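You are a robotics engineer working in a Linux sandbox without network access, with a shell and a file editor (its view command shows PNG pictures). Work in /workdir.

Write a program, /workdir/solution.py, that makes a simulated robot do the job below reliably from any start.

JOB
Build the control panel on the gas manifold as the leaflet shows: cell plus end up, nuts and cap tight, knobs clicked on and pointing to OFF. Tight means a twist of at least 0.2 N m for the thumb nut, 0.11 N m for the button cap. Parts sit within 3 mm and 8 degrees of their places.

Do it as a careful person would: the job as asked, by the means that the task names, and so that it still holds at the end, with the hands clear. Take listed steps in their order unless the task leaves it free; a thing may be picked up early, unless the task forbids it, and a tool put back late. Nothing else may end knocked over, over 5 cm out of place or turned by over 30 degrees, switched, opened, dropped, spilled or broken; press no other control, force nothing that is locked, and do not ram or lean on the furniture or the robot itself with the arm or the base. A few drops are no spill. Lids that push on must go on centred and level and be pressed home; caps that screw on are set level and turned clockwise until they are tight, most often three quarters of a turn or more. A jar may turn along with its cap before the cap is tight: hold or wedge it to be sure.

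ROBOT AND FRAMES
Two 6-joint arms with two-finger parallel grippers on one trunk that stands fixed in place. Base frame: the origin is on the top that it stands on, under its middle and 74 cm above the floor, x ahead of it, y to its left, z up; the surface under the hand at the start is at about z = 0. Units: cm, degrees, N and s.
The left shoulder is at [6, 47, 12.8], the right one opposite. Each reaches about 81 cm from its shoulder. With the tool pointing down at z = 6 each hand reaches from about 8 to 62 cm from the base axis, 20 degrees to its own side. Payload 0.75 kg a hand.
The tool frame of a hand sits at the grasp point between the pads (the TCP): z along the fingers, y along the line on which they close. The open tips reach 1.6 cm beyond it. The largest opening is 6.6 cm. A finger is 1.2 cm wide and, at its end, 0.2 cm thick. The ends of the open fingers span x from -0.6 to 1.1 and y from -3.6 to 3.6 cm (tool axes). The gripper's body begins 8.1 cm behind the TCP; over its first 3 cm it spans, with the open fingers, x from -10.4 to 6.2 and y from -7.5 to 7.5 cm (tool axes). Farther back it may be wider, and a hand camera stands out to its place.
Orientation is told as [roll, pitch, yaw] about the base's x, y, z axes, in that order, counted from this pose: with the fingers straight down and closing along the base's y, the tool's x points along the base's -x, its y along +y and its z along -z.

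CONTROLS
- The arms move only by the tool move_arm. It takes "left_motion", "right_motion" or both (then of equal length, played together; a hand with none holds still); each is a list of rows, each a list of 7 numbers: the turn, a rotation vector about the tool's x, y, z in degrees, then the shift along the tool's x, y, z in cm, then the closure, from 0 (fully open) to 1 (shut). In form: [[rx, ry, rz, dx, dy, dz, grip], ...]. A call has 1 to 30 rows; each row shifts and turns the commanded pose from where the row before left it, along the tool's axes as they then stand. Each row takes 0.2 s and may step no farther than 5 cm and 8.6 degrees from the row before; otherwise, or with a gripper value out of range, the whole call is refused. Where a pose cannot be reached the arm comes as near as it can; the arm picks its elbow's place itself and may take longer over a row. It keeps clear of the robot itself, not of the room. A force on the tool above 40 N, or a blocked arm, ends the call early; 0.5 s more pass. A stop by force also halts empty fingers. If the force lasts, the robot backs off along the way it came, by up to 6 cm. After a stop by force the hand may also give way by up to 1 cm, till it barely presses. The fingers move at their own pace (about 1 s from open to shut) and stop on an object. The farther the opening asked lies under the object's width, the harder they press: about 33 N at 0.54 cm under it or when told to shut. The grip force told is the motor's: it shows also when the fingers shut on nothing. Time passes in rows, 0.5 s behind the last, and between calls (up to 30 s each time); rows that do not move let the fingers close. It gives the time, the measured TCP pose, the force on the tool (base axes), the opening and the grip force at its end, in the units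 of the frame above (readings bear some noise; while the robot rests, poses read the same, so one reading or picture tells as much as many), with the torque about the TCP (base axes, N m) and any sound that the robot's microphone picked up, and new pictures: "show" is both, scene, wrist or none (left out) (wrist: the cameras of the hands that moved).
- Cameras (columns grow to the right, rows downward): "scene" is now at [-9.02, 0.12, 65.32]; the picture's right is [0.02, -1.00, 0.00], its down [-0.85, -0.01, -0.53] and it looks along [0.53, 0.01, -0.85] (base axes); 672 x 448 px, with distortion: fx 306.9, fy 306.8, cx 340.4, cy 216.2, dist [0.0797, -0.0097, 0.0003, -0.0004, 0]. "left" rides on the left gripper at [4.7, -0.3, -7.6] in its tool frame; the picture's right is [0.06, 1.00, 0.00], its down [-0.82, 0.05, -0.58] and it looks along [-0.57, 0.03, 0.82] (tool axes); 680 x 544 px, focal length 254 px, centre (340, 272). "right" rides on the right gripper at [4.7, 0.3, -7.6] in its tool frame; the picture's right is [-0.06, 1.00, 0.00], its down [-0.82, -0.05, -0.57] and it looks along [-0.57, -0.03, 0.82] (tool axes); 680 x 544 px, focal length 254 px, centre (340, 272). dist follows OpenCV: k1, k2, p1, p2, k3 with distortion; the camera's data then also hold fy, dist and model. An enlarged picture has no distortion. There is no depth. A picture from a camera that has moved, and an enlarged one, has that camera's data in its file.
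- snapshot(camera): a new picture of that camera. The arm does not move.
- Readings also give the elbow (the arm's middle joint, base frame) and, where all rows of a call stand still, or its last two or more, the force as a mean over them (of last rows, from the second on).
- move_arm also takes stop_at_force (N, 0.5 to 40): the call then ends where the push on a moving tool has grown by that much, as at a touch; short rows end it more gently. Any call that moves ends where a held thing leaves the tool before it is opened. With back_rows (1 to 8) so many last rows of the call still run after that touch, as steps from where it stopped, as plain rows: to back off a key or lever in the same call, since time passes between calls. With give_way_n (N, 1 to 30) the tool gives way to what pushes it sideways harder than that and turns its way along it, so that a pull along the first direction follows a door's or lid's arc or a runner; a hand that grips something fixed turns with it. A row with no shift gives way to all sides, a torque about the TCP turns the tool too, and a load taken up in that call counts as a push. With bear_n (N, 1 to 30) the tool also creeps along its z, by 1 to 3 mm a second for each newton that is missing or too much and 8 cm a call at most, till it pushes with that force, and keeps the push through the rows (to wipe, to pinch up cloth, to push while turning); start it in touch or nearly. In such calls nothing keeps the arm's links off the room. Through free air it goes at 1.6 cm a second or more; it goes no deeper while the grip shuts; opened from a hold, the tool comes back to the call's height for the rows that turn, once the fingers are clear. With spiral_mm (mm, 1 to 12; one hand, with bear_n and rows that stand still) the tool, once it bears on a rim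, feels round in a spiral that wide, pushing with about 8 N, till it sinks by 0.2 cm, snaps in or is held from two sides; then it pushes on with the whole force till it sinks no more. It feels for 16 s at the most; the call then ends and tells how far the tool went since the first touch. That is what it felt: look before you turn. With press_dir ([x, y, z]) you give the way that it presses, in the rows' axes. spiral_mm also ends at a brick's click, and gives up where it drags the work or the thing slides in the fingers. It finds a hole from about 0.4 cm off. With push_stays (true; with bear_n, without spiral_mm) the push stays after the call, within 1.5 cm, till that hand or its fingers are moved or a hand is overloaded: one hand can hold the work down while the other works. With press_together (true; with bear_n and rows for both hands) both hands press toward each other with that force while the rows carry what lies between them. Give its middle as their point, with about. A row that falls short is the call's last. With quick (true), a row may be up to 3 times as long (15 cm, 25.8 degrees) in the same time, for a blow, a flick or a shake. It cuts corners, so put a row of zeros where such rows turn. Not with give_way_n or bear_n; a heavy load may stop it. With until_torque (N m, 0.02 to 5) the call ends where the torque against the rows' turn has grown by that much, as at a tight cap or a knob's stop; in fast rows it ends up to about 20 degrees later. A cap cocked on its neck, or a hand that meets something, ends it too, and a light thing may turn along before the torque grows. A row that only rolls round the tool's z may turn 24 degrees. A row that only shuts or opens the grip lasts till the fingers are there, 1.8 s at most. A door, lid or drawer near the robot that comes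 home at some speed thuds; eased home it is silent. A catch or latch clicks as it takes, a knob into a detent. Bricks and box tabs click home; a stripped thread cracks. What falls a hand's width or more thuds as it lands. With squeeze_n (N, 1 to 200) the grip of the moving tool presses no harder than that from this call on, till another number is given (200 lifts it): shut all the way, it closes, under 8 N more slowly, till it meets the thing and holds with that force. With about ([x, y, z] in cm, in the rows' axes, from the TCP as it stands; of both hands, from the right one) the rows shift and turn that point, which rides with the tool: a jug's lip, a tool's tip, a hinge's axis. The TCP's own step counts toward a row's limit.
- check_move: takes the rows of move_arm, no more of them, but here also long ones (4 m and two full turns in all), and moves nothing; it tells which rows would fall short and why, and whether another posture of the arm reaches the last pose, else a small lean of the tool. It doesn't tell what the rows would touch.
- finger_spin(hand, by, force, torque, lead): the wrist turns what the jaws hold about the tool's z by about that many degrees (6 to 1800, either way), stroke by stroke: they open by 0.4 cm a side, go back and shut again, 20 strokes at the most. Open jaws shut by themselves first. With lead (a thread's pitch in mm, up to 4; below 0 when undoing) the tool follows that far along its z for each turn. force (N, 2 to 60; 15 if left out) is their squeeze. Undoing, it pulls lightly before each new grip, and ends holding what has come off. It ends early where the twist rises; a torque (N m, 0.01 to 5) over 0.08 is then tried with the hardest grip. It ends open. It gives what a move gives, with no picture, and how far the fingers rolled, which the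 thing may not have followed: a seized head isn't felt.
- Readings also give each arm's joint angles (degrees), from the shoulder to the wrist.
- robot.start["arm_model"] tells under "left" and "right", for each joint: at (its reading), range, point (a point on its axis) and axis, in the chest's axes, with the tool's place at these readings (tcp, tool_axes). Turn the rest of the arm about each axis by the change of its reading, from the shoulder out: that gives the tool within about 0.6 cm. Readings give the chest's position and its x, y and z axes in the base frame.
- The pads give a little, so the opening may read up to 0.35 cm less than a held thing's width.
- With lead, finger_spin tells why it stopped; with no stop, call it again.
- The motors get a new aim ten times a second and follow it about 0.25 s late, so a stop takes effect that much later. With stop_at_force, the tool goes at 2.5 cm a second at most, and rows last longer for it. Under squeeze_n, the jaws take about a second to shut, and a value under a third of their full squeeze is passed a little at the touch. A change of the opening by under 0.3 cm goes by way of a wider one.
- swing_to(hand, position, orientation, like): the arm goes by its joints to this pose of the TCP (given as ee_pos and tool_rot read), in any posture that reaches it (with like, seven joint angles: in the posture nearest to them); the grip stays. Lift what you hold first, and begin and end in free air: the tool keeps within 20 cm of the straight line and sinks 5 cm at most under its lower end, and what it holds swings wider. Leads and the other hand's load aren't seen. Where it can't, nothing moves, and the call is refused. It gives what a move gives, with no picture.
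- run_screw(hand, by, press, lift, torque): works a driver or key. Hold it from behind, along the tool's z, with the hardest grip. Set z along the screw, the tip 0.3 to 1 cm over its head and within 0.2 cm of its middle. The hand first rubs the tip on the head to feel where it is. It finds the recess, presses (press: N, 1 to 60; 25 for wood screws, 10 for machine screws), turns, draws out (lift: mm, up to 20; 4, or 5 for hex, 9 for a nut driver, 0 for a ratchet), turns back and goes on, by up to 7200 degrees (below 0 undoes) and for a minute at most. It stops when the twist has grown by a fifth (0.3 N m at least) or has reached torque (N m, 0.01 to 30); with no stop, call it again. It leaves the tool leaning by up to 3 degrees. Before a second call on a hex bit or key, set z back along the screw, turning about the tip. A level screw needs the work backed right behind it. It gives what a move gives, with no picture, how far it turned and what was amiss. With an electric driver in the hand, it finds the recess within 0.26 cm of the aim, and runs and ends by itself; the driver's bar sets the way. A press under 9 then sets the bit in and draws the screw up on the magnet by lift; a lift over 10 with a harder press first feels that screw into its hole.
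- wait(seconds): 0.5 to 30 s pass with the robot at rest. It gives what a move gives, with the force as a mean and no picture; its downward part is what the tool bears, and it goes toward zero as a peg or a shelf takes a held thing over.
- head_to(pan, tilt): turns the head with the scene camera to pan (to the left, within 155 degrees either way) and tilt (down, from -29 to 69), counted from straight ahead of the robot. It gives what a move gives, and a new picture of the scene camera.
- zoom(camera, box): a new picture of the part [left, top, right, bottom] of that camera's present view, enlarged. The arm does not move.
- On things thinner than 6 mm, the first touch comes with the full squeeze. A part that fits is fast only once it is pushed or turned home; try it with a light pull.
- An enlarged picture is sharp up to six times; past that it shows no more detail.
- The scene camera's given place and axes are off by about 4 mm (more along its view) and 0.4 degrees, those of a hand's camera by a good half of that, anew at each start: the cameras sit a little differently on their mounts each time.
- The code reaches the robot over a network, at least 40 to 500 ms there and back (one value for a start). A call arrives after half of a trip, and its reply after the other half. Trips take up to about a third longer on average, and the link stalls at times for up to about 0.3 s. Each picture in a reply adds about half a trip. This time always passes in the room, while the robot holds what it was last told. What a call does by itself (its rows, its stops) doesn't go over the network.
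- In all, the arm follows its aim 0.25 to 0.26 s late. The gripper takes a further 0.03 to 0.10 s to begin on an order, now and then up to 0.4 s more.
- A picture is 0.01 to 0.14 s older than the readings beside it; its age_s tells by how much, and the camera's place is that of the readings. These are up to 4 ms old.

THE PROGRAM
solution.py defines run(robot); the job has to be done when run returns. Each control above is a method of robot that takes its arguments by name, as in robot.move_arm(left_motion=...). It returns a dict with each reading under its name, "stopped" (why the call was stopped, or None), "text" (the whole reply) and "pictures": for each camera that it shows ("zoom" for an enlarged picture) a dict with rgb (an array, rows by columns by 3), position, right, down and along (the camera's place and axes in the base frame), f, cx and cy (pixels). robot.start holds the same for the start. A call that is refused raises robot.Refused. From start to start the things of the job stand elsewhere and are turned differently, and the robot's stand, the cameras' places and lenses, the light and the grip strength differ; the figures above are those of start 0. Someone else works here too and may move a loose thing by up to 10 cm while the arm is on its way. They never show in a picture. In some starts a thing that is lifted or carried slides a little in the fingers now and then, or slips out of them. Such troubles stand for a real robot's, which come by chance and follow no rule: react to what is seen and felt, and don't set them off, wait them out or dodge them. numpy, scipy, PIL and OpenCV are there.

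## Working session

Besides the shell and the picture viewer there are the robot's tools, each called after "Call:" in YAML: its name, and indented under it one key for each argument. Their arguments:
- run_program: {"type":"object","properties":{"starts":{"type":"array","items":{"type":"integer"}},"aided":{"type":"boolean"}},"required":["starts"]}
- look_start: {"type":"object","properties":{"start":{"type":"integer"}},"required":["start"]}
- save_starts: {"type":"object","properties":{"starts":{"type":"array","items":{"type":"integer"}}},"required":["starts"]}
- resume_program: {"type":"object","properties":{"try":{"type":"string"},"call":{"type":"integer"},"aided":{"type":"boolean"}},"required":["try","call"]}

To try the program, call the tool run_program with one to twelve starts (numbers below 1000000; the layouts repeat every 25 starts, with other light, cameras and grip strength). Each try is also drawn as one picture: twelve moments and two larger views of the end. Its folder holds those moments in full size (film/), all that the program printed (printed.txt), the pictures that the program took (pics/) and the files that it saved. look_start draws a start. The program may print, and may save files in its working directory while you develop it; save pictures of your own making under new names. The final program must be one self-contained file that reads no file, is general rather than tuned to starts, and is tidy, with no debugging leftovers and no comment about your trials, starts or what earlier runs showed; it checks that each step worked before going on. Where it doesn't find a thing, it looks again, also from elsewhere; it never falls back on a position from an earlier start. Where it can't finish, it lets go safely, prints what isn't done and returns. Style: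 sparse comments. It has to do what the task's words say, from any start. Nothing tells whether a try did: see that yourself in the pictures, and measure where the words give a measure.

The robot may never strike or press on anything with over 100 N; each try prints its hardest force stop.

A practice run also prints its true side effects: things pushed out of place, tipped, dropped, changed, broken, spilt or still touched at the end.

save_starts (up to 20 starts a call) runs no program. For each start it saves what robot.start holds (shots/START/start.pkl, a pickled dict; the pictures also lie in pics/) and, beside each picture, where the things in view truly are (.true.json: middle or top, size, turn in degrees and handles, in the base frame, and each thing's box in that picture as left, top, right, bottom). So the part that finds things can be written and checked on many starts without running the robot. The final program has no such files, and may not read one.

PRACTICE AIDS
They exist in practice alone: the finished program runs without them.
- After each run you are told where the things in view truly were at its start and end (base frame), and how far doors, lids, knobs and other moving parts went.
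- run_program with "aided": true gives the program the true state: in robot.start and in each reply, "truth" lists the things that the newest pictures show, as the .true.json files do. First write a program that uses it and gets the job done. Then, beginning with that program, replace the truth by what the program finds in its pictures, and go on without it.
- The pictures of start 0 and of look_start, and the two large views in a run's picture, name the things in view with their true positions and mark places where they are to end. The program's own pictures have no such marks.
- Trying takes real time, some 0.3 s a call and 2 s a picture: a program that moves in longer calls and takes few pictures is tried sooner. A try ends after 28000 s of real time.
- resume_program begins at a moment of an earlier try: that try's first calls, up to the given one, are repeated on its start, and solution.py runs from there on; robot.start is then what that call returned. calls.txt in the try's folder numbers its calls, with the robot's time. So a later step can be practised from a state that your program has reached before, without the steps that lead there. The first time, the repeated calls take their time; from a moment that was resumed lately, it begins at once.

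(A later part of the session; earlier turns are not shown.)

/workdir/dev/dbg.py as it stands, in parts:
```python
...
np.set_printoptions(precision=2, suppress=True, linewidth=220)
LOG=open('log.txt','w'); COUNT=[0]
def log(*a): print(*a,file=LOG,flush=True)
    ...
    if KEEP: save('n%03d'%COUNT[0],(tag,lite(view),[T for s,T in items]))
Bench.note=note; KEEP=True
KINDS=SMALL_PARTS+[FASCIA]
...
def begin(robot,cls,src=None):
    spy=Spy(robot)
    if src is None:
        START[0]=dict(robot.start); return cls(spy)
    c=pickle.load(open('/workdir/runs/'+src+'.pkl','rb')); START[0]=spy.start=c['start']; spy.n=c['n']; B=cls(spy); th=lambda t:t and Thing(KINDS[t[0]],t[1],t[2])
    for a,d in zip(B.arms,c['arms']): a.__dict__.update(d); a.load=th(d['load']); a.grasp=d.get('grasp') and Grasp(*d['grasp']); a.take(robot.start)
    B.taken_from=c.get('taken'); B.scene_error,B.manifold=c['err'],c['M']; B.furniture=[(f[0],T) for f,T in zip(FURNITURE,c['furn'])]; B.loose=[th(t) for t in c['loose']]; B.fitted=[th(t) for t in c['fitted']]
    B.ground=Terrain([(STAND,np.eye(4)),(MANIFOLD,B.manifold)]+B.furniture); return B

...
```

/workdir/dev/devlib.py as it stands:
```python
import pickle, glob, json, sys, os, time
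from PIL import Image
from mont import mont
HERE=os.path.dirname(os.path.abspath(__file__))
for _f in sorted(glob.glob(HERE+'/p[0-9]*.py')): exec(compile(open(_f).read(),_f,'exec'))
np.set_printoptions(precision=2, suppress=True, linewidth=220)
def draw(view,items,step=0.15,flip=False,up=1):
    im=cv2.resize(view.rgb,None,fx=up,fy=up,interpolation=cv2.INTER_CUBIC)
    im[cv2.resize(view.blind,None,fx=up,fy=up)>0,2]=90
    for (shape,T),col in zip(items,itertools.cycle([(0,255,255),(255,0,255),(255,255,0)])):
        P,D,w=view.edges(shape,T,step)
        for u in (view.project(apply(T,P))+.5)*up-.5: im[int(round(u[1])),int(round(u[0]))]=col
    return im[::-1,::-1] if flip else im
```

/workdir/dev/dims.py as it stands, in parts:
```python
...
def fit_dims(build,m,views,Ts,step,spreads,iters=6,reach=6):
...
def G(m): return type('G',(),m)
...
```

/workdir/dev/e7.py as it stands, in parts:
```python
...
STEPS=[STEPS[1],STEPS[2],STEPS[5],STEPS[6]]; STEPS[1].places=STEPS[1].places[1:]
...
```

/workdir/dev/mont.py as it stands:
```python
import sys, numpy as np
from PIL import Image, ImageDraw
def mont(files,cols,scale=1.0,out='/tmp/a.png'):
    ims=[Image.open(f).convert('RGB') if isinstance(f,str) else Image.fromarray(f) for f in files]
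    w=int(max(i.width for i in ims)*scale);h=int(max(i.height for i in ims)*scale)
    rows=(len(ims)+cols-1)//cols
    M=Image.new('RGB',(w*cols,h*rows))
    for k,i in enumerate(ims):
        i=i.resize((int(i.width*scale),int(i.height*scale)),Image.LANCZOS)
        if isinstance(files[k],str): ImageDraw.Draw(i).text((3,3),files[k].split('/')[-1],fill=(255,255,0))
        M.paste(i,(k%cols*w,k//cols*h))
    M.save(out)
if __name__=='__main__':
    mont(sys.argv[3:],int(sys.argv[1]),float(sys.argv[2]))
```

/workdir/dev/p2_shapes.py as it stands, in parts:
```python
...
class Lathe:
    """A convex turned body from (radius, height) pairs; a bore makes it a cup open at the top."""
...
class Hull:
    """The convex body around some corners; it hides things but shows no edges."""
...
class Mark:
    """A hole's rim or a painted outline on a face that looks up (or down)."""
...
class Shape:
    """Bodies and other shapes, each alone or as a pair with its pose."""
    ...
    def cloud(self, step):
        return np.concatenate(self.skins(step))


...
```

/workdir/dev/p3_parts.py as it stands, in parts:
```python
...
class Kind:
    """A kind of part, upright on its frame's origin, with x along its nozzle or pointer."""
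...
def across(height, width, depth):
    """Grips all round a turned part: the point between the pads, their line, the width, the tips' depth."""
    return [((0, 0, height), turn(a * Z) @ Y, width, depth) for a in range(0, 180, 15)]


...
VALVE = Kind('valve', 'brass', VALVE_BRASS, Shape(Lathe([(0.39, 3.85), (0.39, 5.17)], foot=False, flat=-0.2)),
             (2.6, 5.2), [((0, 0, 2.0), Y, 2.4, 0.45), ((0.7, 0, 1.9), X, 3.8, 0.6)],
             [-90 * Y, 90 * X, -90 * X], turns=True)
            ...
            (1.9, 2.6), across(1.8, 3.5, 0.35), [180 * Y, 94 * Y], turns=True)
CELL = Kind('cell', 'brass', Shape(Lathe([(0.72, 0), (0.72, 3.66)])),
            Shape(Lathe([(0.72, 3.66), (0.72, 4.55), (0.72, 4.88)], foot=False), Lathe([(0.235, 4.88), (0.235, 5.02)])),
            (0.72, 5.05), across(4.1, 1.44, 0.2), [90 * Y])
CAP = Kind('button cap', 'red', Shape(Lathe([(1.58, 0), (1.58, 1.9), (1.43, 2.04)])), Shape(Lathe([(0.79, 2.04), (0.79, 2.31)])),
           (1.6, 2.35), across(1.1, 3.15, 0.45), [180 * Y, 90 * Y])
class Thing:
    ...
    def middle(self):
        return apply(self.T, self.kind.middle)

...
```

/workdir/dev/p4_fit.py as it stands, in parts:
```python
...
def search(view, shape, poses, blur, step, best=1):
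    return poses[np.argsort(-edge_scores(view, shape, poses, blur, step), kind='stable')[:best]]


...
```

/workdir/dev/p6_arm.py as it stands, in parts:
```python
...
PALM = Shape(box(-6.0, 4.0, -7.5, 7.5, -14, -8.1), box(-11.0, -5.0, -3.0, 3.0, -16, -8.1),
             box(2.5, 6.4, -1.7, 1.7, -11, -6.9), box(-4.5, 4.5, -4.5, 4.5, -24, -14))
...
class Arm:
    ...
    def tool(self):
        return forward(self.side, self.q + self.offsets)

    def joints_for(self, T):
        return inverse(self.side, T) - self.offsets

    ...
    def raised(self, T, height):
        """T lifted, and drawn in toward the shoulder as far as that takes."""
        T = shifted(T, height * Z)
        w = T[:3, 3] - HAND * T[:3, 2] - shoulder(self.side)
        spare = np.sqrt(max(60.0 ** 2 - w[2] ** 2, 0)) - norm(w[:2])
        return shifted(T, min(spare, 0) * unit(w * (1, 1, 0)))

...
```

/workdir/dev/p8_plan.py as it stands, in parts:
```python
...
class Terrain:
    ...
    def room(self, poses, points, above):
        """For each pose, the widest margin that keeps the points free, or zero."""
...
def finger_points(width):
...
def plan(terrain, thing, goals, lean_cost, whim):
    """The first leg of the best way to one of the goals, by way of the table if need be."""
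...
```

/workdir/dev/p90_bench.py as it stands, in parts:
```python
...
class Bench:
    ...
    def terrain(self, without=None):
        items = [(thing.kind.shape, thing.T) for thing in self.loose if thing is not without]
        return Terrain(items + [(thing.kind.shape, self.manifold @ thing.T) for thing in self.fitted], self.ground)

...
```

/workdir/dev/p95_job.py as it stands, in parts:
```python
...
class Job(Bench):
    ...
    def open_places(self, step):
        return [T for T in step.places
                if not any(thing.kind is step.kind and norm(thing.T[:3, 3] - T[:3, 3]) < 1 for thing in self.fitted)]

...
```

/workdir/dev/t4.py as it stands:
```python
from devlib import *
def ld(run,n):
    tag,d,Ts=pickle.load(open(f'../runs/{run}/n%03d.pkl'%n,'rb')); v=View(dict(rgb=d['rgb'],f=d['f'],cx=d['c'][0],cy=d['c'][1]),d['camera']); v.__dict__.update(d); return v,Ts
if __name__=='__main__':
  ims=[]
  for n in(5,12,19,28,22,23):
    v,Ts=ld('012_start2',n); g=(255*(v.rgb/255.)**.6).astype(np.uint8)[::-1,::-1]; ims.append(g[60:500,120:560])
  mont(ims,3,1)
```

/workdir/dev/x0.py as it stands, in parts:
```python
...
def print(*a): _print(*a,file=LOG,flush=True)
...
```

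```bash
cd /workdir/dev; cat dims.py | head -40; grep -l "cell" ../runs/01[4-9]*/log.txt | while read f; do echo $f; grep -A5 "PLAN cell" $f | grep -E "look|hand" | cut -c1-110; done
```

```text
from t4 import *
from scipy.spatial import cKDTree
def fit_dims(build,m,views,Ts,step,spreads,iters=6,reach=6):
    keys=list(m)
    for it in range(iters):
        sh=build(m); A=np.eye(len(keys))/0.03**2; b=np.zeros(len(keys)); sh2=[build({**m,k:m[k]+.004}) for k in keys]; out=[]
        for i,v in enumerate(views):
            f=refine([v],sh,Ts[i],spreads[i],reach=reach,step=step); T=Ts[i]=f.T; out.append(round(float(f.share),2))
            P,D,w=v.edges(sh,T,step); W=apply(T,P); uv,n=v.normals(W,D@T[:3,:3].T)
            win=max(2,reach-it)
            at,cl=v.nearest_edges(uv,n,win); w=w*cl/(1+(at/(.7*win))**2)**2; J=[]
            for s2 in sh2:
                P2,D2,_=s2.edges(apply(inv(T),v.eye),step); P3,D3,_=s2.edges(apply(inv(T),v.eye),step); d,j=cKDTree(np.c_[P2,D2*.3]).query(np.c_[P,D*.3])
                dP=P2[j]-P; dP-=D*(dP*D).sum(1,keepdims=True); dP[(d>.06)|(norm(dP,axis=1)>.007)]=0
                J.append(((v.project(apply(T,P+dP))-uv)*n).sum(1)/.004)
            J=np.array(J).T; free=np.array(spreads[i])>.05
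            Jp=np.array([((v.project(apply(nudged(T,e*1e-3),P))-uv)*n).sum(1)/1e-3 for e in np.eye(6)[free]]).T
            sw=np.sqrt(w)[:,None]; U,s,_=np.linalg.svd(Jp*sw,full_matrices=False); Q=U[:,s>1e-3*s[0]]; Jr=J*sw; Jr-=Q@(Q.T@Jr); r=at*sw[:,0]; r-=Q@(Q.T@r)
            A+=Jr.T@Jr; b+=Jr.T@r
        d=np.linalg.solve(A,b)
        for k,x in zip(keys,d): m[k]+=x
    print(out); print({k:round(float(x),3) for k,x in m.items()})
    return m
def G(m): return type('G',(),m)
def valve(m):
    g=G(m); a=np.radians(np.linspace(-125,125,11))
    return Shape(box(-1.2,1.2,-1.2,1.2,g.b0,g.b1,bevel=.15,foot=True),Lathe([(g.sr-.13,0),(g.sr,.15),(g.sr,g.b0)]),
      Lathe([(g.cr,g.b1),(g.cr,g.c1-.18),(g.cr-.18,g.c1)]),Lathe([(g.hr,g.c1),(g.hr,g.top)],foot=False),
      (Lathe([(g.nr,1.2),(g.nr,g.n1),(g.n2,g.n3)]),pose((0,0,g.nz),turn(90*Y))))
def ring(m):
    g=G(m); return Shape(Lathe([(2.4,0),(2.4,g.l)],bore=2.3),Lathe([(g.w,g.l),(g.w,g.h)],bore=g.b,foot=False),Mark((0,0,g.fl),g.hr))
def knob(m):
    g=G(m); return Shape(Lathe([(1.8,0),(1.8,g.s),(g.r1,g.s+.2)]),Lathe([(g.r1,g.s+.2),(g.r2,g.h-.12),(g.r2-.12,g.h)],foot=False),Mark((0,0,g.h),outline=[(g.a,-g.w),(g.b,-g.w),(g.b,g.w),(g.a,g.w)]))
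def nut(m):
    g=G(m); return Shape(Lathe([(1.3,g.z),(1.3,g.h)]),Lathe([(g.br,0),(g.br,g.z)]),Mark((0,0,g.h),g.hr))
def cap(m):
    g=G(m); return Shape(Lathe([(1.5,0),(1.5,g.h1),(g.rt,g.h)]),Lathe([(g.br,g.h),(g.br,g.bh)]))
def cell(m):
    g=G(m); return Shape(Lathe([(.71,0),(.71,g.a),(.71,g.b),(.71,g.h)]),Lathe([(g.nr,g.h),(g.nr,g.h+.12)]))
def collect(name):
../runs/016_start0/log.txt
 540.9 #018 look cell 1.49 [-0.18  0.37 -0.03 -0.   -0.    1.56]
 544.0 #019 look cell 1.49 [-0.03  0.01 -0.08 -0.   -0.    0.  ]
 549.7 #020 hand 0.74 [ 0.02 -0.06 -0.    0.72 -0.69  0.07]
../runs/017_start0/log.txt
../runs/018_start0/log.txt
../runs/018_start1/log.txt
../runs/018_start10/log.txt
../runs/018_start11/log.txt
../runs/018_start2/log.txt
../runs/018_start3/log.txt
../runs/018_start4/log.txt
../runs/018_start5/log.txt
../runs/018_start6/log.txt
../runs/018_start7/log.txt
../runs/018_start8/log.txt
../runs/018_start9/log.txt
../runs/019_start0/log.txt
 380.9 #022 look cell 1.59 [-0.1   0.41 -0.24  0.   -0.    0.11]
 385.4 #023 look cell 1.59 [-0.09  0.01  0.05 -0.    0.   -0.  ]
 399.4 #024 hand 0.81 [ -1.74   0.01   0.31   0.11 -23.01   0.22] 1.26
../runs/019_start3/log.txt
 325.9 #022 look cell 1.53 [-0.14  0.22 -0.21  0.    0.   -0.  ]
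 329.9 #023 look cell 1.57 [ 0.07 -0.   -0.41  0.    0.    0.  ]
 335.7 #024 hand 0.75 [ 0.02 -0.07 -0.05  0.13 -0.09  0.02] 1.26
 339.2 #025 hand 0.74 [-0.01 -0.01  0.02  0.13  0.06  0.03] 1.26
../runs/019_start6/log.txt
 351.4 #024 look cell 1.53 [ 0.07  0.31 -0.33  0.    0.    0.  ]
 355.7 #025 look cell 1.54 [-0.04 -0.02  0.31  0.    0.    0.  ]
 361.8 #026 hand 0.86 [-0.1  -0.02  0.03  0.35 -2.33  0.1 ] 1.27
 366.3 #027 hand 0.82 [ 0.01  0.   -0.04  0.06 -0.03  0.02] 1.27
```

```bash
cd /workdir/dev; cat > t7.py <<'E'
from t4 import *
ims=[]
for run,n in(('019_start0',23),('019_start3',23),('019_start6',25),('019_start6',26)):
    v,Ts=ld(run,n); ims.append(v.rgb[::-1,::-1][:, 170:510].copy())
mont(ims,4,1)
E
python3 t7.py
```

```text
(no output)
```

View /tmp/a.png

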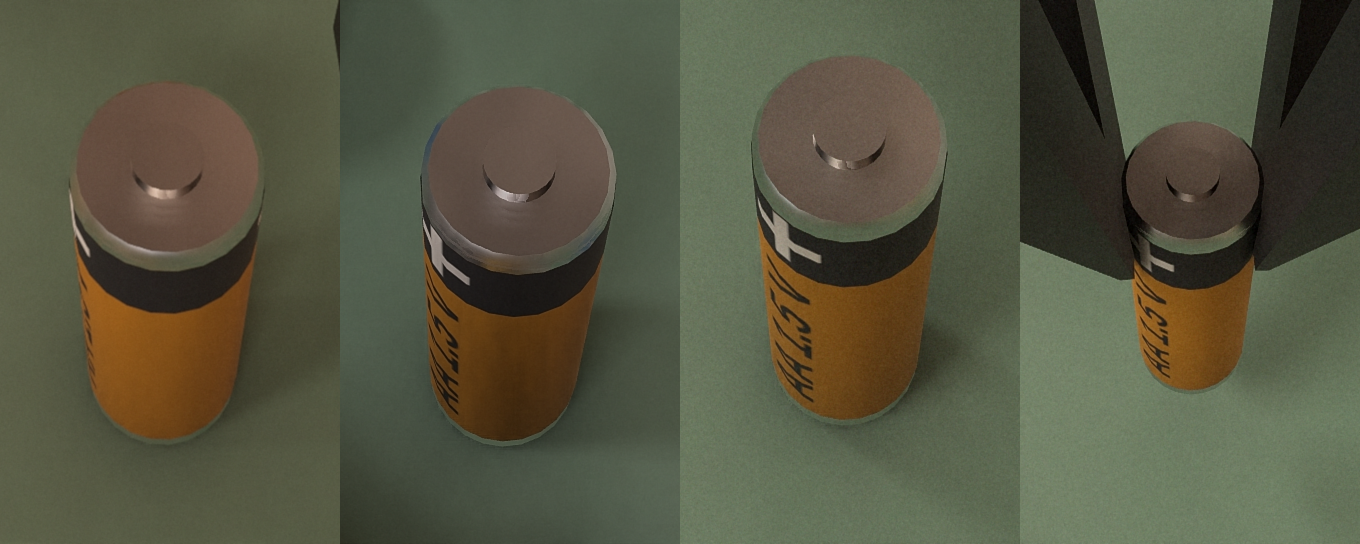

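```bash
cd /workdir/dev; cat > t7.py <<'E'
from dims import *
def cell(m):
    g=G(m); return Shape(Lathe([(g.r,g.z0),(g.r,g.a)],creases=1),Lathe([(g.r,g.a),(g.r,g.b)],foot=False,creases=1),Mark((0,0,g.h),g.rt),Lathe([(g.nr,g.h),(g.nr,5.05)]))
views=[];Ts=[]
for run,ns in(('019_start0',(22,23)),('019_start3',(22,23)),('019_start6',(24,25)),('016_start0',(18,19))):
  for n in ns:
    try: v,T=ld(run,n)
    except Exception as e: continue
    T=T[0].copy(); s=T[:3,3]+3*Z-v.eye; T[:3,3]-=s*T[2,3]/s[2]; views.append(v); Ts.append(T)
m=fit_dims(cell,dict(r=.72,z0=.2,a=3.66,b=4.55,h=4.88,rt=.66,nr=.24),views,Ts,.05,[[1,1,.1,.01,.01,.01]]*len(views),iters=8,reach=12)
print([round(T[2,3],2) for T in Ts])
mont([draw(v,[(cell(m),T)],.06,True)[60:480,190:490] for v,T in zip(views,Ts)][:4],4,1)
E
python3 t7.py
```

```text
[0.8, 0.86, 0.86, 0.51, 0.53, 0.85, 0.84, 0.86, 0.79, 0.81, 0.5, 0.54, 0.8, 0.81]
{'b0': 0.882, 'b1': 3.071, 'sr': 0.451, 'cr': 0.757, 'c1': 3.91, 'hr': 0.354, 'top': 5.22, 'nr': 0.498, 'n1': 2.314, 'n2': 0.273, 'n3': 2.589, 'nz': 1.921}
z on table [-0.45 -0.34 -0.38 -0.39 -0.32 -0.34]
[0.85, 0.88, 0.88, 0.65, 0.73, 0.88, 0.88, 0.83, 0.89, 0.9, 0.63, 0.71, 0.89, 0.89]
{'l': 0.242, 'w': 2.354, 'h': 1.174, 'b': 2.055, 'fl': 0.205, 'hr': 0.835}
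z on table [ 0.05  0.03  0.04 -0.14 -0.11 -0.16]
[0.7, 0.69, 0.72, 0.69, 0.76, 0.73, 0.71, 0.7, 0.73, 0.69, 0.62, 0.71, 0.73, 0.72]
{'s': 0.49, 'r1': 1.712, 'r2': 1.635, 'h': 2.472, 'a': 0.269, 'b': 1.531, 'w': 0.141}
z on table [0.86 0.65 0.74 0.78 0.58 0.68]
[0.81, 0.77, 0.79, 0.56, 0.67, 0.76, 0.83, 0.86, 0.74, 0.85, 0.48, 0.73, 0.87, 0.78]
{'z': 0.506, 'h': 1.664, 'br': 0.777, 'hr': 0.335}
z on table [-0.39 -0.26 -0.35 -0.36 -0.13 -0.26]
[0.84, 0.85, 0.69]
{'h1': 1.793, 'rt': 1.358, 'h': 1.922, 'br': 0.751, 'bh': 2.172}
z on table [0.57 0.69]
[0.79, 0.77, 0.78]
{'a': 3.557, 'b': 4.413, 'h': 4.737, 'nr': 0.23}
z on table [-0.11 -0.08]
[0.44, 0.87, 0.47, 0.9, 0.54, 0.9, 0.4, 0.84]
{'r': 0.765, 'z0': 0.113, 'a': 3.823, 'b': 4.758, 'h': 4.971, 'rt': 0.7, 'nr': 0.254}
[np.float64(-0.74), np.float64(-1.14), np.float64(-0.55), np.float64(-1.06), np.float64(-0.7), np.float64(-0.93), np.float64(-0.54), np.float64(-1.16)]
```

View /tmp/a.png

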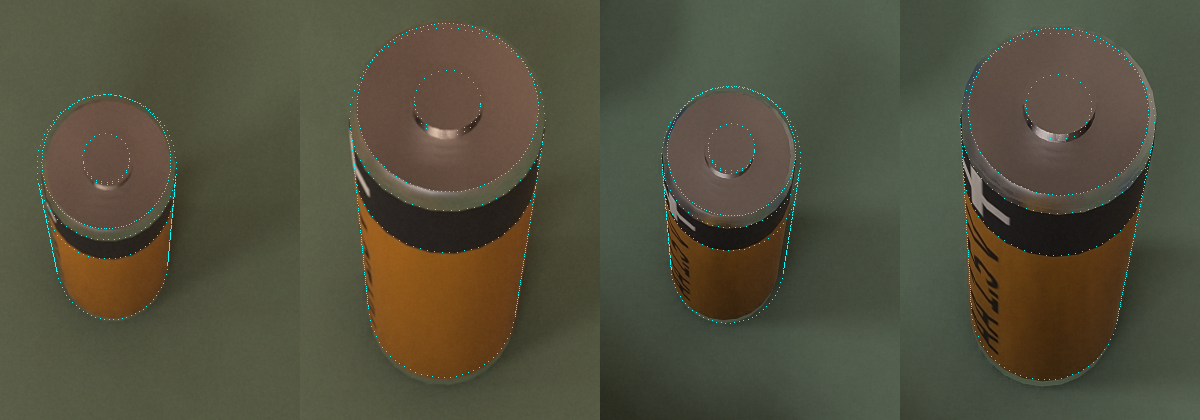

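```bash
cd /workdir/dev; sed -n '1,/^def G(m)/p' dims.py > fd.py; cat > t7.py <<'E'
from fd import *
R=float(sys.argv[1])
def cell(m):
    g=G(m); return Shape(Lathe([(R,g.z0),(R,g.a)],creases=1),Lathe([(R,g.a),(R,g.b)],foot=False,creases=1),Mark((0,0,4.92),g.rt),Lathe([(g.nr,4.92),(g.nr,g.nt)]))
views=[];Ts=[]
for run,ns in(('019_start0',(22,23)),('019_start3',(22,23)),('019_start6',(24,25)),('016_start0',(18,19))):
  for n in ns:
    v,T=ld(run,n)
    T=T[0].copy(); s=T[:3,3]+3*Z-v.eye; T[:3,3]-=s*T[2,3]/s[2]; views.append(v); Ts.append(T)
m=fit_dims(cell,dict(z0=.3,a=3.8,b=4.7,rt=.65,nr=.24,nt=5.05),views,Ts,.05,[[1,1,.5,.01,.01,.01]]*len(views),iters=8,reach=14)
print(np.array([T[2,3] for T in Ts]))
E
python3 t7.py .71; python3 t7.py .725
```

```text
[0.81, 0.76, 0.95, 0.83, 0.93, 0.79, 0.82, 0.77]
{'z0': 0.579, 'a': 4.027, 'b': 4.906, 'rt': 0.717, 'nr': 0.223, 'nt': 5.123}
[-0.4  -0.39 -0.27 -0.3  -0.18 -0.23 -0.4  -0.37]
[0.82, 0.77, 0.94, 0.83, 0.94, 0.79, 0.84, 0.77]
{'z0': 0.487, 'a': 4.008, 'b': 4.904, 'rt': 0.731, 'nr': 0.23, 'nt': 5.132}
[-0.74 -0.61 -0.59 -0.51 -0.5  -0.45 -0.72 -0.59]
```

```bash
cd /workdir/dev; sed -i 's/Mark((0,0,4.92),g.rt),Lathe(\[(g.nr,4.92),(g.nr,g.nt)\])/Mark((0,0,4.85),g.rt),Lathe([(g.nr,4.85),(g.nr,g.nt)])/; s/Lathe(\[(R,g.a),(R,g.b)\]/Lathe([(R,g.a),(R,4.65)]/; s/a=3.8,b=4.7,/a=3.78,/' t7.py; python3 t7.py .71; cat >> t7.py <<'E'
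mont([draw(v,[(cell(m),T)],.06,True)[60:480,190:490] for v,T in zip(views,Ts)][:4],4,1)
E
python3 t7.py .715
```

```text
[0.88, 0.89, 0.95, 0.9, 0.95, 0.91, 0.9, 0.86]
{'z0': 0.318, 'a': 3.771, 'rt': 0.652, 'nr': 0.257, 'nt': 4.976}
[-0.09 -0.15 -0.02 -0.1   0.08  0.03 -0.13 -0.17]
[0.88, 0.89, 0.95, 0.9, 0.96, 0.91, 0.9, 0.85]
{'z0': 0.287, 'a': 3.764, 'rt': 0.656, 'nr': 0.258, 'nt': 4.974}
[-0.2  -0.22 -0.13 -0.17 -0.03 -0.04 -0.24 -0.24]
```

View /tmp/a.png

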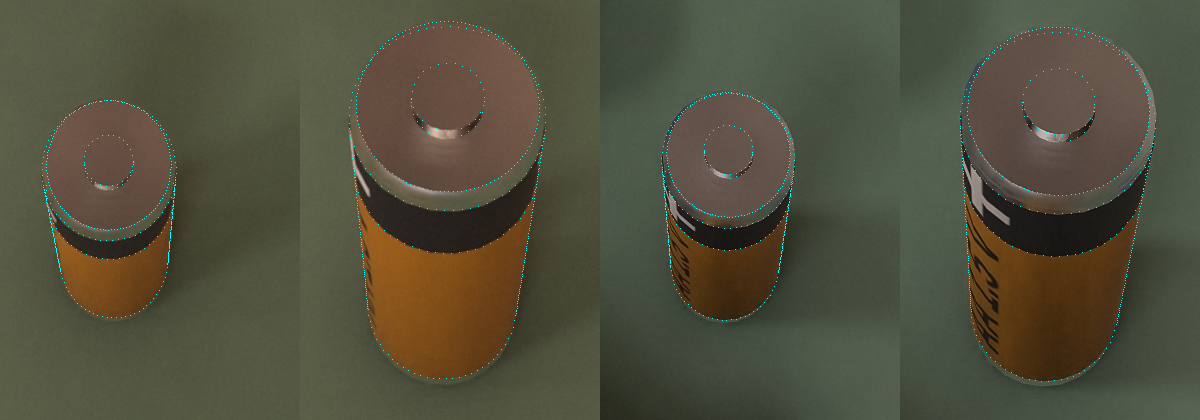

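```bash
cd /workdir/dev; python3 - <<'E'
import re
s=open('p3_parts.py').read()
a=s.index("CELL = Kind("); b=s.index("CAP = Kind(")
s=s[:a]+"""CELL = Kind('cell', 'brass', Shape(Lathe([(0.708, 0.28), (0.708, 3.74)], creases=1)),
            Shape(Lathe([(0.708, 3.74), (0.708, 4.62)], foot=False, creases=1), Lathe([(0.66, 4.62), (0.65, 4.83)], foot=False, creases=1),
                  Lathe([(0.257, 4.83), (0.257, 4.98)]), Hull(list(itertools.product((-0.45, 0.45), (-0.45, 0.45), (0, 0.3))))),
            (0.72, 5.0), across(4.1, 1.42, 0.2), [90 * Y])
"""+s[b:]
open('p3_parts.py','w').write(s)
E
cat > t8.py <<'E'
from t4 import *
import re,collections
Z_=collections.defaultdict(list)
for f in sorted(glob.glob('../runs/01[89]*/log.txt')):
    run=f.split('/')[2]; L=open(f).read().split('\n')
    for i,l in enumerate(L):
        if ' grip ' in l and 'look' in L[i-1] and 'look' in L[i-2]:
            n=[int(re.search(r'#(\d+)',L[j]).group(1)) for j in(i-2,i-1)]; kind=re.search(r'look ([a-z ]+) ',L[i-1]).group(1)
            T=[pickle.load(open(f'../runs/{run}/n%03d.pkl'%k,'rb'))[2][0] for k in n]
            if T[0][2,2]>.95: Z_[kind].append((T[0][2,3],T[1][2,3]))
for k,v in Z_.items(): v=np.array(v); print(k,len(v),'mean',v.mean(0),'sd',v.std(0),'min',v.min(0),'max',v.max(0))
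E
python3 t8.py
```

```text
valve 52 mean [-0.13 -0.11] sd [0.15 0.16] min [-0.37 -0.4 ] max [0.26 0.3 ]
fascia 12 mean [0.02 0.  ] sd [0.17 0.18] min [-0.21 -0.22] max [0.31 0.31]
thumb nut 61 mean [0.15 0.08] sd [0.11 0.14] min [-0.07 -0.2 ] max [0.36 0.52]
dial ring 4 mean [-0.08 -0.06] sd [0.01 0.01] min [-0.1  -0.08] max [-0.07 -0.05]
cell 3 mean [-0.26 -0.27] sd [0.05 0.25] min [-0.33 -0.61] max [-0.21 -0.03]
button cap 3 mean [ 0.01 -0.09] sd [0.1 0.1] min [-0.14 -0.17] max [0.1  0.06]
```

```bash
cd /workdir/dev
python3 - <<'E'
import glob,re,collections,numpy as np,pickle
S=collections.defaultdict(list)
for f in sorted(glob.glob('../runs/01[89]*/log.txt')):
    for l in open(f):
        m=re.search(r'#\d+ (look|fitted) ([a-z ]+) (-?[\d.]+)',l)
        if m: S[m.group(1),m.group(2)].append(float(m.group(3)))
        m=re.search(r'#\d+ (hand|site) (-?[\d.]+)',l)
        if m: S[m.group(1),''].append(float(m.group(2)))
for k,v in sorted(S.items()): print(k,len(v),np.percentile(v,[0,2,5,10,25,50,90]).round(2))
s=pickle.load(open(glob.glob('../shots/*/start.pkl')[0],'rb'))
print([j['range'] for j in s['arm_model']['left']['joints']] if 'joints' in s['arm_model']['left'] else s['arm_model']['left'])
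E
grep -n -B4 -A1 "no free way" ../runs/018_start11/log.txt | cut -c1-150 | head -12; grep "^ck" ../runs/018_start11/log.txt | tr '\n' ' '
```

```text
('fitted', 'button cap') 2 [0.81 0.81 0.81 0.82 0.82 0.84 0.86]
('fitted', 'cell') 2 [0.76 0.76 0.76 0.76 0.77 0.78 0.79]
('fitted', 'dial ring') 3 [0.87 0.87 0.87 0.87 0.88 0.88 0.91]
('fitted', 'fascia') 12 [0.95 0.95 0.96 0.96 0.97 0.98 1.  ]
('fitted', 'thumb nut') 6 [0.76 0.76 0.76 0.76 0.77 0.78 0.8 ]
('fitted', 'valve') 45 [0.8  0.82 0.82 0.84 0.87 0.9  0.96]
('hand', '') 1053 [0.7  0.76 0.78 0.79 0.82 0.85 0.94]
('look', 'button cap') 7 [1.52 1.53 1.54 1.55 1.58 1.6  1.62]
('look', 'cell') 7 [0.15 0.32 0.56 0.98 1.53 1.54 1.59]
('look', 'dial ring') 9 [1.57 1.57 1.58 1.59 1.6  1.62 1.68]
('look', 'fascia') 24 [1.73 1.76 1.79 1.8  1.83 1.84 1.89]
('look', 'thumb nut') 187 [0.   0.07 0.12 1.25 1.65 1.68 1.76]
('look', 'valve') 131 [0.28 1.39 1.44 1.51 1.67 1.73 1.8 ]
('site', '') 215 [0.53 0.58 0.6  0.64 0.7  0.79 0.89]
{'at': [54.06, 30.11, 0.0, 44.49, 0.04, 106.28, 53.93], 'range': [[-175.0, 175.0], [-104.0, 70.0], [0.0, 0.0], [2.0, 178.0], [-175.0, 175.0], [-105.0, 126.0], [-175.0, 175.0]], 'point': [[6.0, 47.0, -4.8], [6.0, 47.0, 0.0], [6.0, 47.0, 0.0], [17.86, 30.65, 22.97], [29.18, 15.03, 28.28], [34.83, 7.23, 30.94], [34.74, 7.35, 20.46]], 'axis': [[0.0, 0.0, -1.0], [0.8096, 0.587, 0.0], [0.0, 0.0, 0.0], [0.8096, 0.587, 0.0], [-0.5659, 0.7805, -0.2656], [0.8097, 0.5868, -0.0006], [0.0094, -0.0119, 0.9999]], 'slides': [False, False, False, False, False, False, False], 'tcp': [34.65, 7.47, 10.96], 'tool_axes': [[-1.0, 0.0016, 0.0087], [0.0017, 0.9999, 0.0119], [-0.0087, 0.0119, -0.9999]]}
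28- 184.2     inserted valve [ 0.1  -0.   -0.05  0.29 -0.35  0.52] []
29- 188.8 #018 fitted valve 0.9 [ 0.04  0.03 -0.02  0.3  -0.15  0.53]
30-ck 105
31- 193.6     PLAN valve right [ 43.94 -10.66   2.6 ] 1.0 -> [35.45  5.22  2.1 ] 1 cost 2.6 lean 15 15
32: 193.6     TROUBLE no free way
33-   LOOSE [('fascia', 23, 6, 0.9), ('nut', 34, -39, 1.9), ('nut', 41, -18, 1.9), ('knob', 26, 46, 1.9), ('knob', 57, 38, 1.9), ('knob', 18, 34, 1.8)
34- 193.6 #019 scene
35-ck 112
36- 193.6     PLAN valve right [ 43.94 -10.65   2.6 ] 1.0 -> [35.45  5.22  2.1 ] 1 cost 2.8 lean 15 15
37: 193.6     TROUBLE no free way
38-   LOOSE [('fascia', 23, 6, 0.9), ('nut', 34, -39, 1.9), ('nut', 41, -18, 1.9), ('knob', 26, 46, 1.9), ('knob', 57, 38, 1.9), ('knob', 18, 34, 1.8)
39- 193.6 #020 scene
ck 44 ck 76 ck 105 ck 112 ck 118 ck 124 ck 158 ck 182 ck 218 ck 255 ck 288 ck 316 ck 344 ck 357 ck 393 ck 423 ck 454 
```

```bash
cd /workdir/runs; for s in 5 6 7 8; do echo s$s; grep -B3 "TROUBLE.*not where" 018_start$s/log.txt | grep -E "PLAN|look" | cut -c1-120 | head -6; done; cd ../dev; cat > t9.py <<'E'
from devlib import *
exec(open('dbg.py').read().replace("open('log.txt','w')","sys.stdout").replace('KEEP=True','KEEP=False'))
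class Fake:
    Refused=Exception
    def __init__(s,start): s.start=start
def load(src):
    c=pickle.load(open('/workdir/runs/'+src+'.pkl','rb')); B=begin(Fake(c['start']),Job,src)
    for a,d in zip(B.arms,c['arms']): a.q=d['q']; a.width=d['width']
    return B
if __name__=='__main__':
    B=load('018_start11/ck_105'); arm=B.arms[1]; print(arm.tool[:3,3],arm.q)
    th=[t for t in B.loose if t.kind is VALVE and abs(t.middle[1]+10.6)<1][0]; step=STEPS[0]
    leg=plan(B.terrain(th),th,B.manifold@np.array(B.open_places(step)),1.5,lambda s:np.zeros(s))
    goal=arm.raised(th.T@leg.grasp.T,6.5); print(goal,arm.joints_for(goal),arm.joints_for(th.T@leg.grasp.T))
    for h in(0,2,4,8): T=arm.raised(goal,h); print(h,arm.joints_for(T),B.terrain().room(T[None],finger_points(3.7),1),B.terrain().room(T[None],PALM.cloud(2.),1.5))
E
python3 t9.py
```

```text
s5
1424.2     PLAN thumb nut right [ 24.98 -22.39   0.85] 1.0 -> [ 34.62 -23.53   5.38] 22 cost 0.2 lean 0 0
1435.1 #192 look thumb nut 1.73 [-0.03  0.09  0.29 -0.    0.    0.01]
1438.3 #193 look thumb nut 0.0 [-0.32  0.17 -0.34 -0.    0.   -0.  ]
s6
 812.5     PLAN thumb nut left [39.28 26.52  0.85] 1.0 -> [34.81 23.78  5.38] 10 cost 3.6 lean 0 0
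 824.0 #077 look thumb nut 0.06 [  1.77  -0.69   1.24 -79.08  62.38  79.08]
 831.9     PLAN thumb nut left [39.28 26.52  0.85] 1.0 -> [34.81 23.78  5.38] 10 cost 3.6 lean 0 0
 843.4 #079 look thumb nut 0.06 [  1.     1.26   1.19  45.33  81.48 -45.33]
 851.3     PLAN thumb nut left [39.28 26.52  0.85] 1.0 -> [34.81 23.78  5.38] 10 cost 3.8 lean 0 0
 862.6 #081 look thumb nut 0.09 [  1.31  -0.28   1.01 -62.18  73.55  62.18]
s7
 928.4     PLAN thumb nut right [ 28.35 -12.87   0.85] 1.0 -> [ 40.08 -18.66   5.38] 14 cost 0.2 lean 0 0
 939.4 #102 look thumb nut 1.69 [ 0.12  0.16  0.22  0.   -0.   -0.  ]
 942.9 #103 look thumb nut 0.0 [ 0.58 -0.02 -0.31 -0.   -0.   -0.  ]
1183.7     PLAN thumb nut right [32.77 -9.95  0.85] 1.0 -> [ 40.08 -18.66   5.38] 20 cost 0.2 lean 0 0
1198.1 #147 look thumb nut 1.32 [0.17 0.14 0.17 0.   0.   5.19]
1201.5 #148 look thumb nut 1.04 [-0.09 -0.02 -0.21  0.   -0.    0.  ]
s8
 754.7     PLAN thumb nut right [ 44.   -20.9    0.85] 1.0 -> [ 39.47 -18.57   5.38] 21 cost 1.1 lean 0 0
 767.9 #066 look thumb nut 0.16 [-1.28  1.34 -0.39  0.   -0.   -0.01]
 778.0     PLAN thumb nut right [ 44.01 -20.9    0.85] 1.0 -> [ 39.47 -18.57   5.38] 20 cost 0.7 lean 0 0
 792.0 #068 look thumb nut 0.18 [-1.23  1.37 -0.25 -0.   -0.   -0.  ]
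 802.6     PLAN thumb nut right [ 44.01 -20.9    0.85] 1.0 -> [ 39.47 -18.57   5.38] 20 cost 0.7 lean 0 0
 816.2 #070 look thumb nut 0.19 [-1.23  1.35 -0.27 -0.   -0.    0.  ]
[ 26.46 -47.03  24.59] [ -1.34 -19.07 103.58   2.1   96.42  -0.8 ]
[[  0.93   0.27  -0.25  44.09]
 [  0.26  -0.96  -0.07 -10.61]
 [ -0.26   0.    -0.97   9.65]
 [  0.     0.     0.     1.  ]] [  40.     63.03   21.86    8.82  110.36 -154.3 ] [  40.     63.55   33.31    8.52   98.48 -155.7 ]
0 [  40.     63.03   21.86    8.82  110.36 -154.3 ] [1.4] [1.4]
2 [  40.     63.86   16.41    9.03  114.95 -153.72] [1.4] [1.4]
4 [  40.     61.85   16.41    9.14  116.95 -153.45] [1.4] [1.4]
8 [  40.     57.74   16.41    9.4   121.03 -152.87] [1.4] [1.4]
```

```bash
cd /workdir/dev; python3 mont.py 3 0.5 ../runs/018_start5/n19[23].jpg ../runs/018_start6/n077.jpg ../runs/018_start7/n14[78].jpg ../runs/018_start8/n066.jpg
```

```text
(no output)
```

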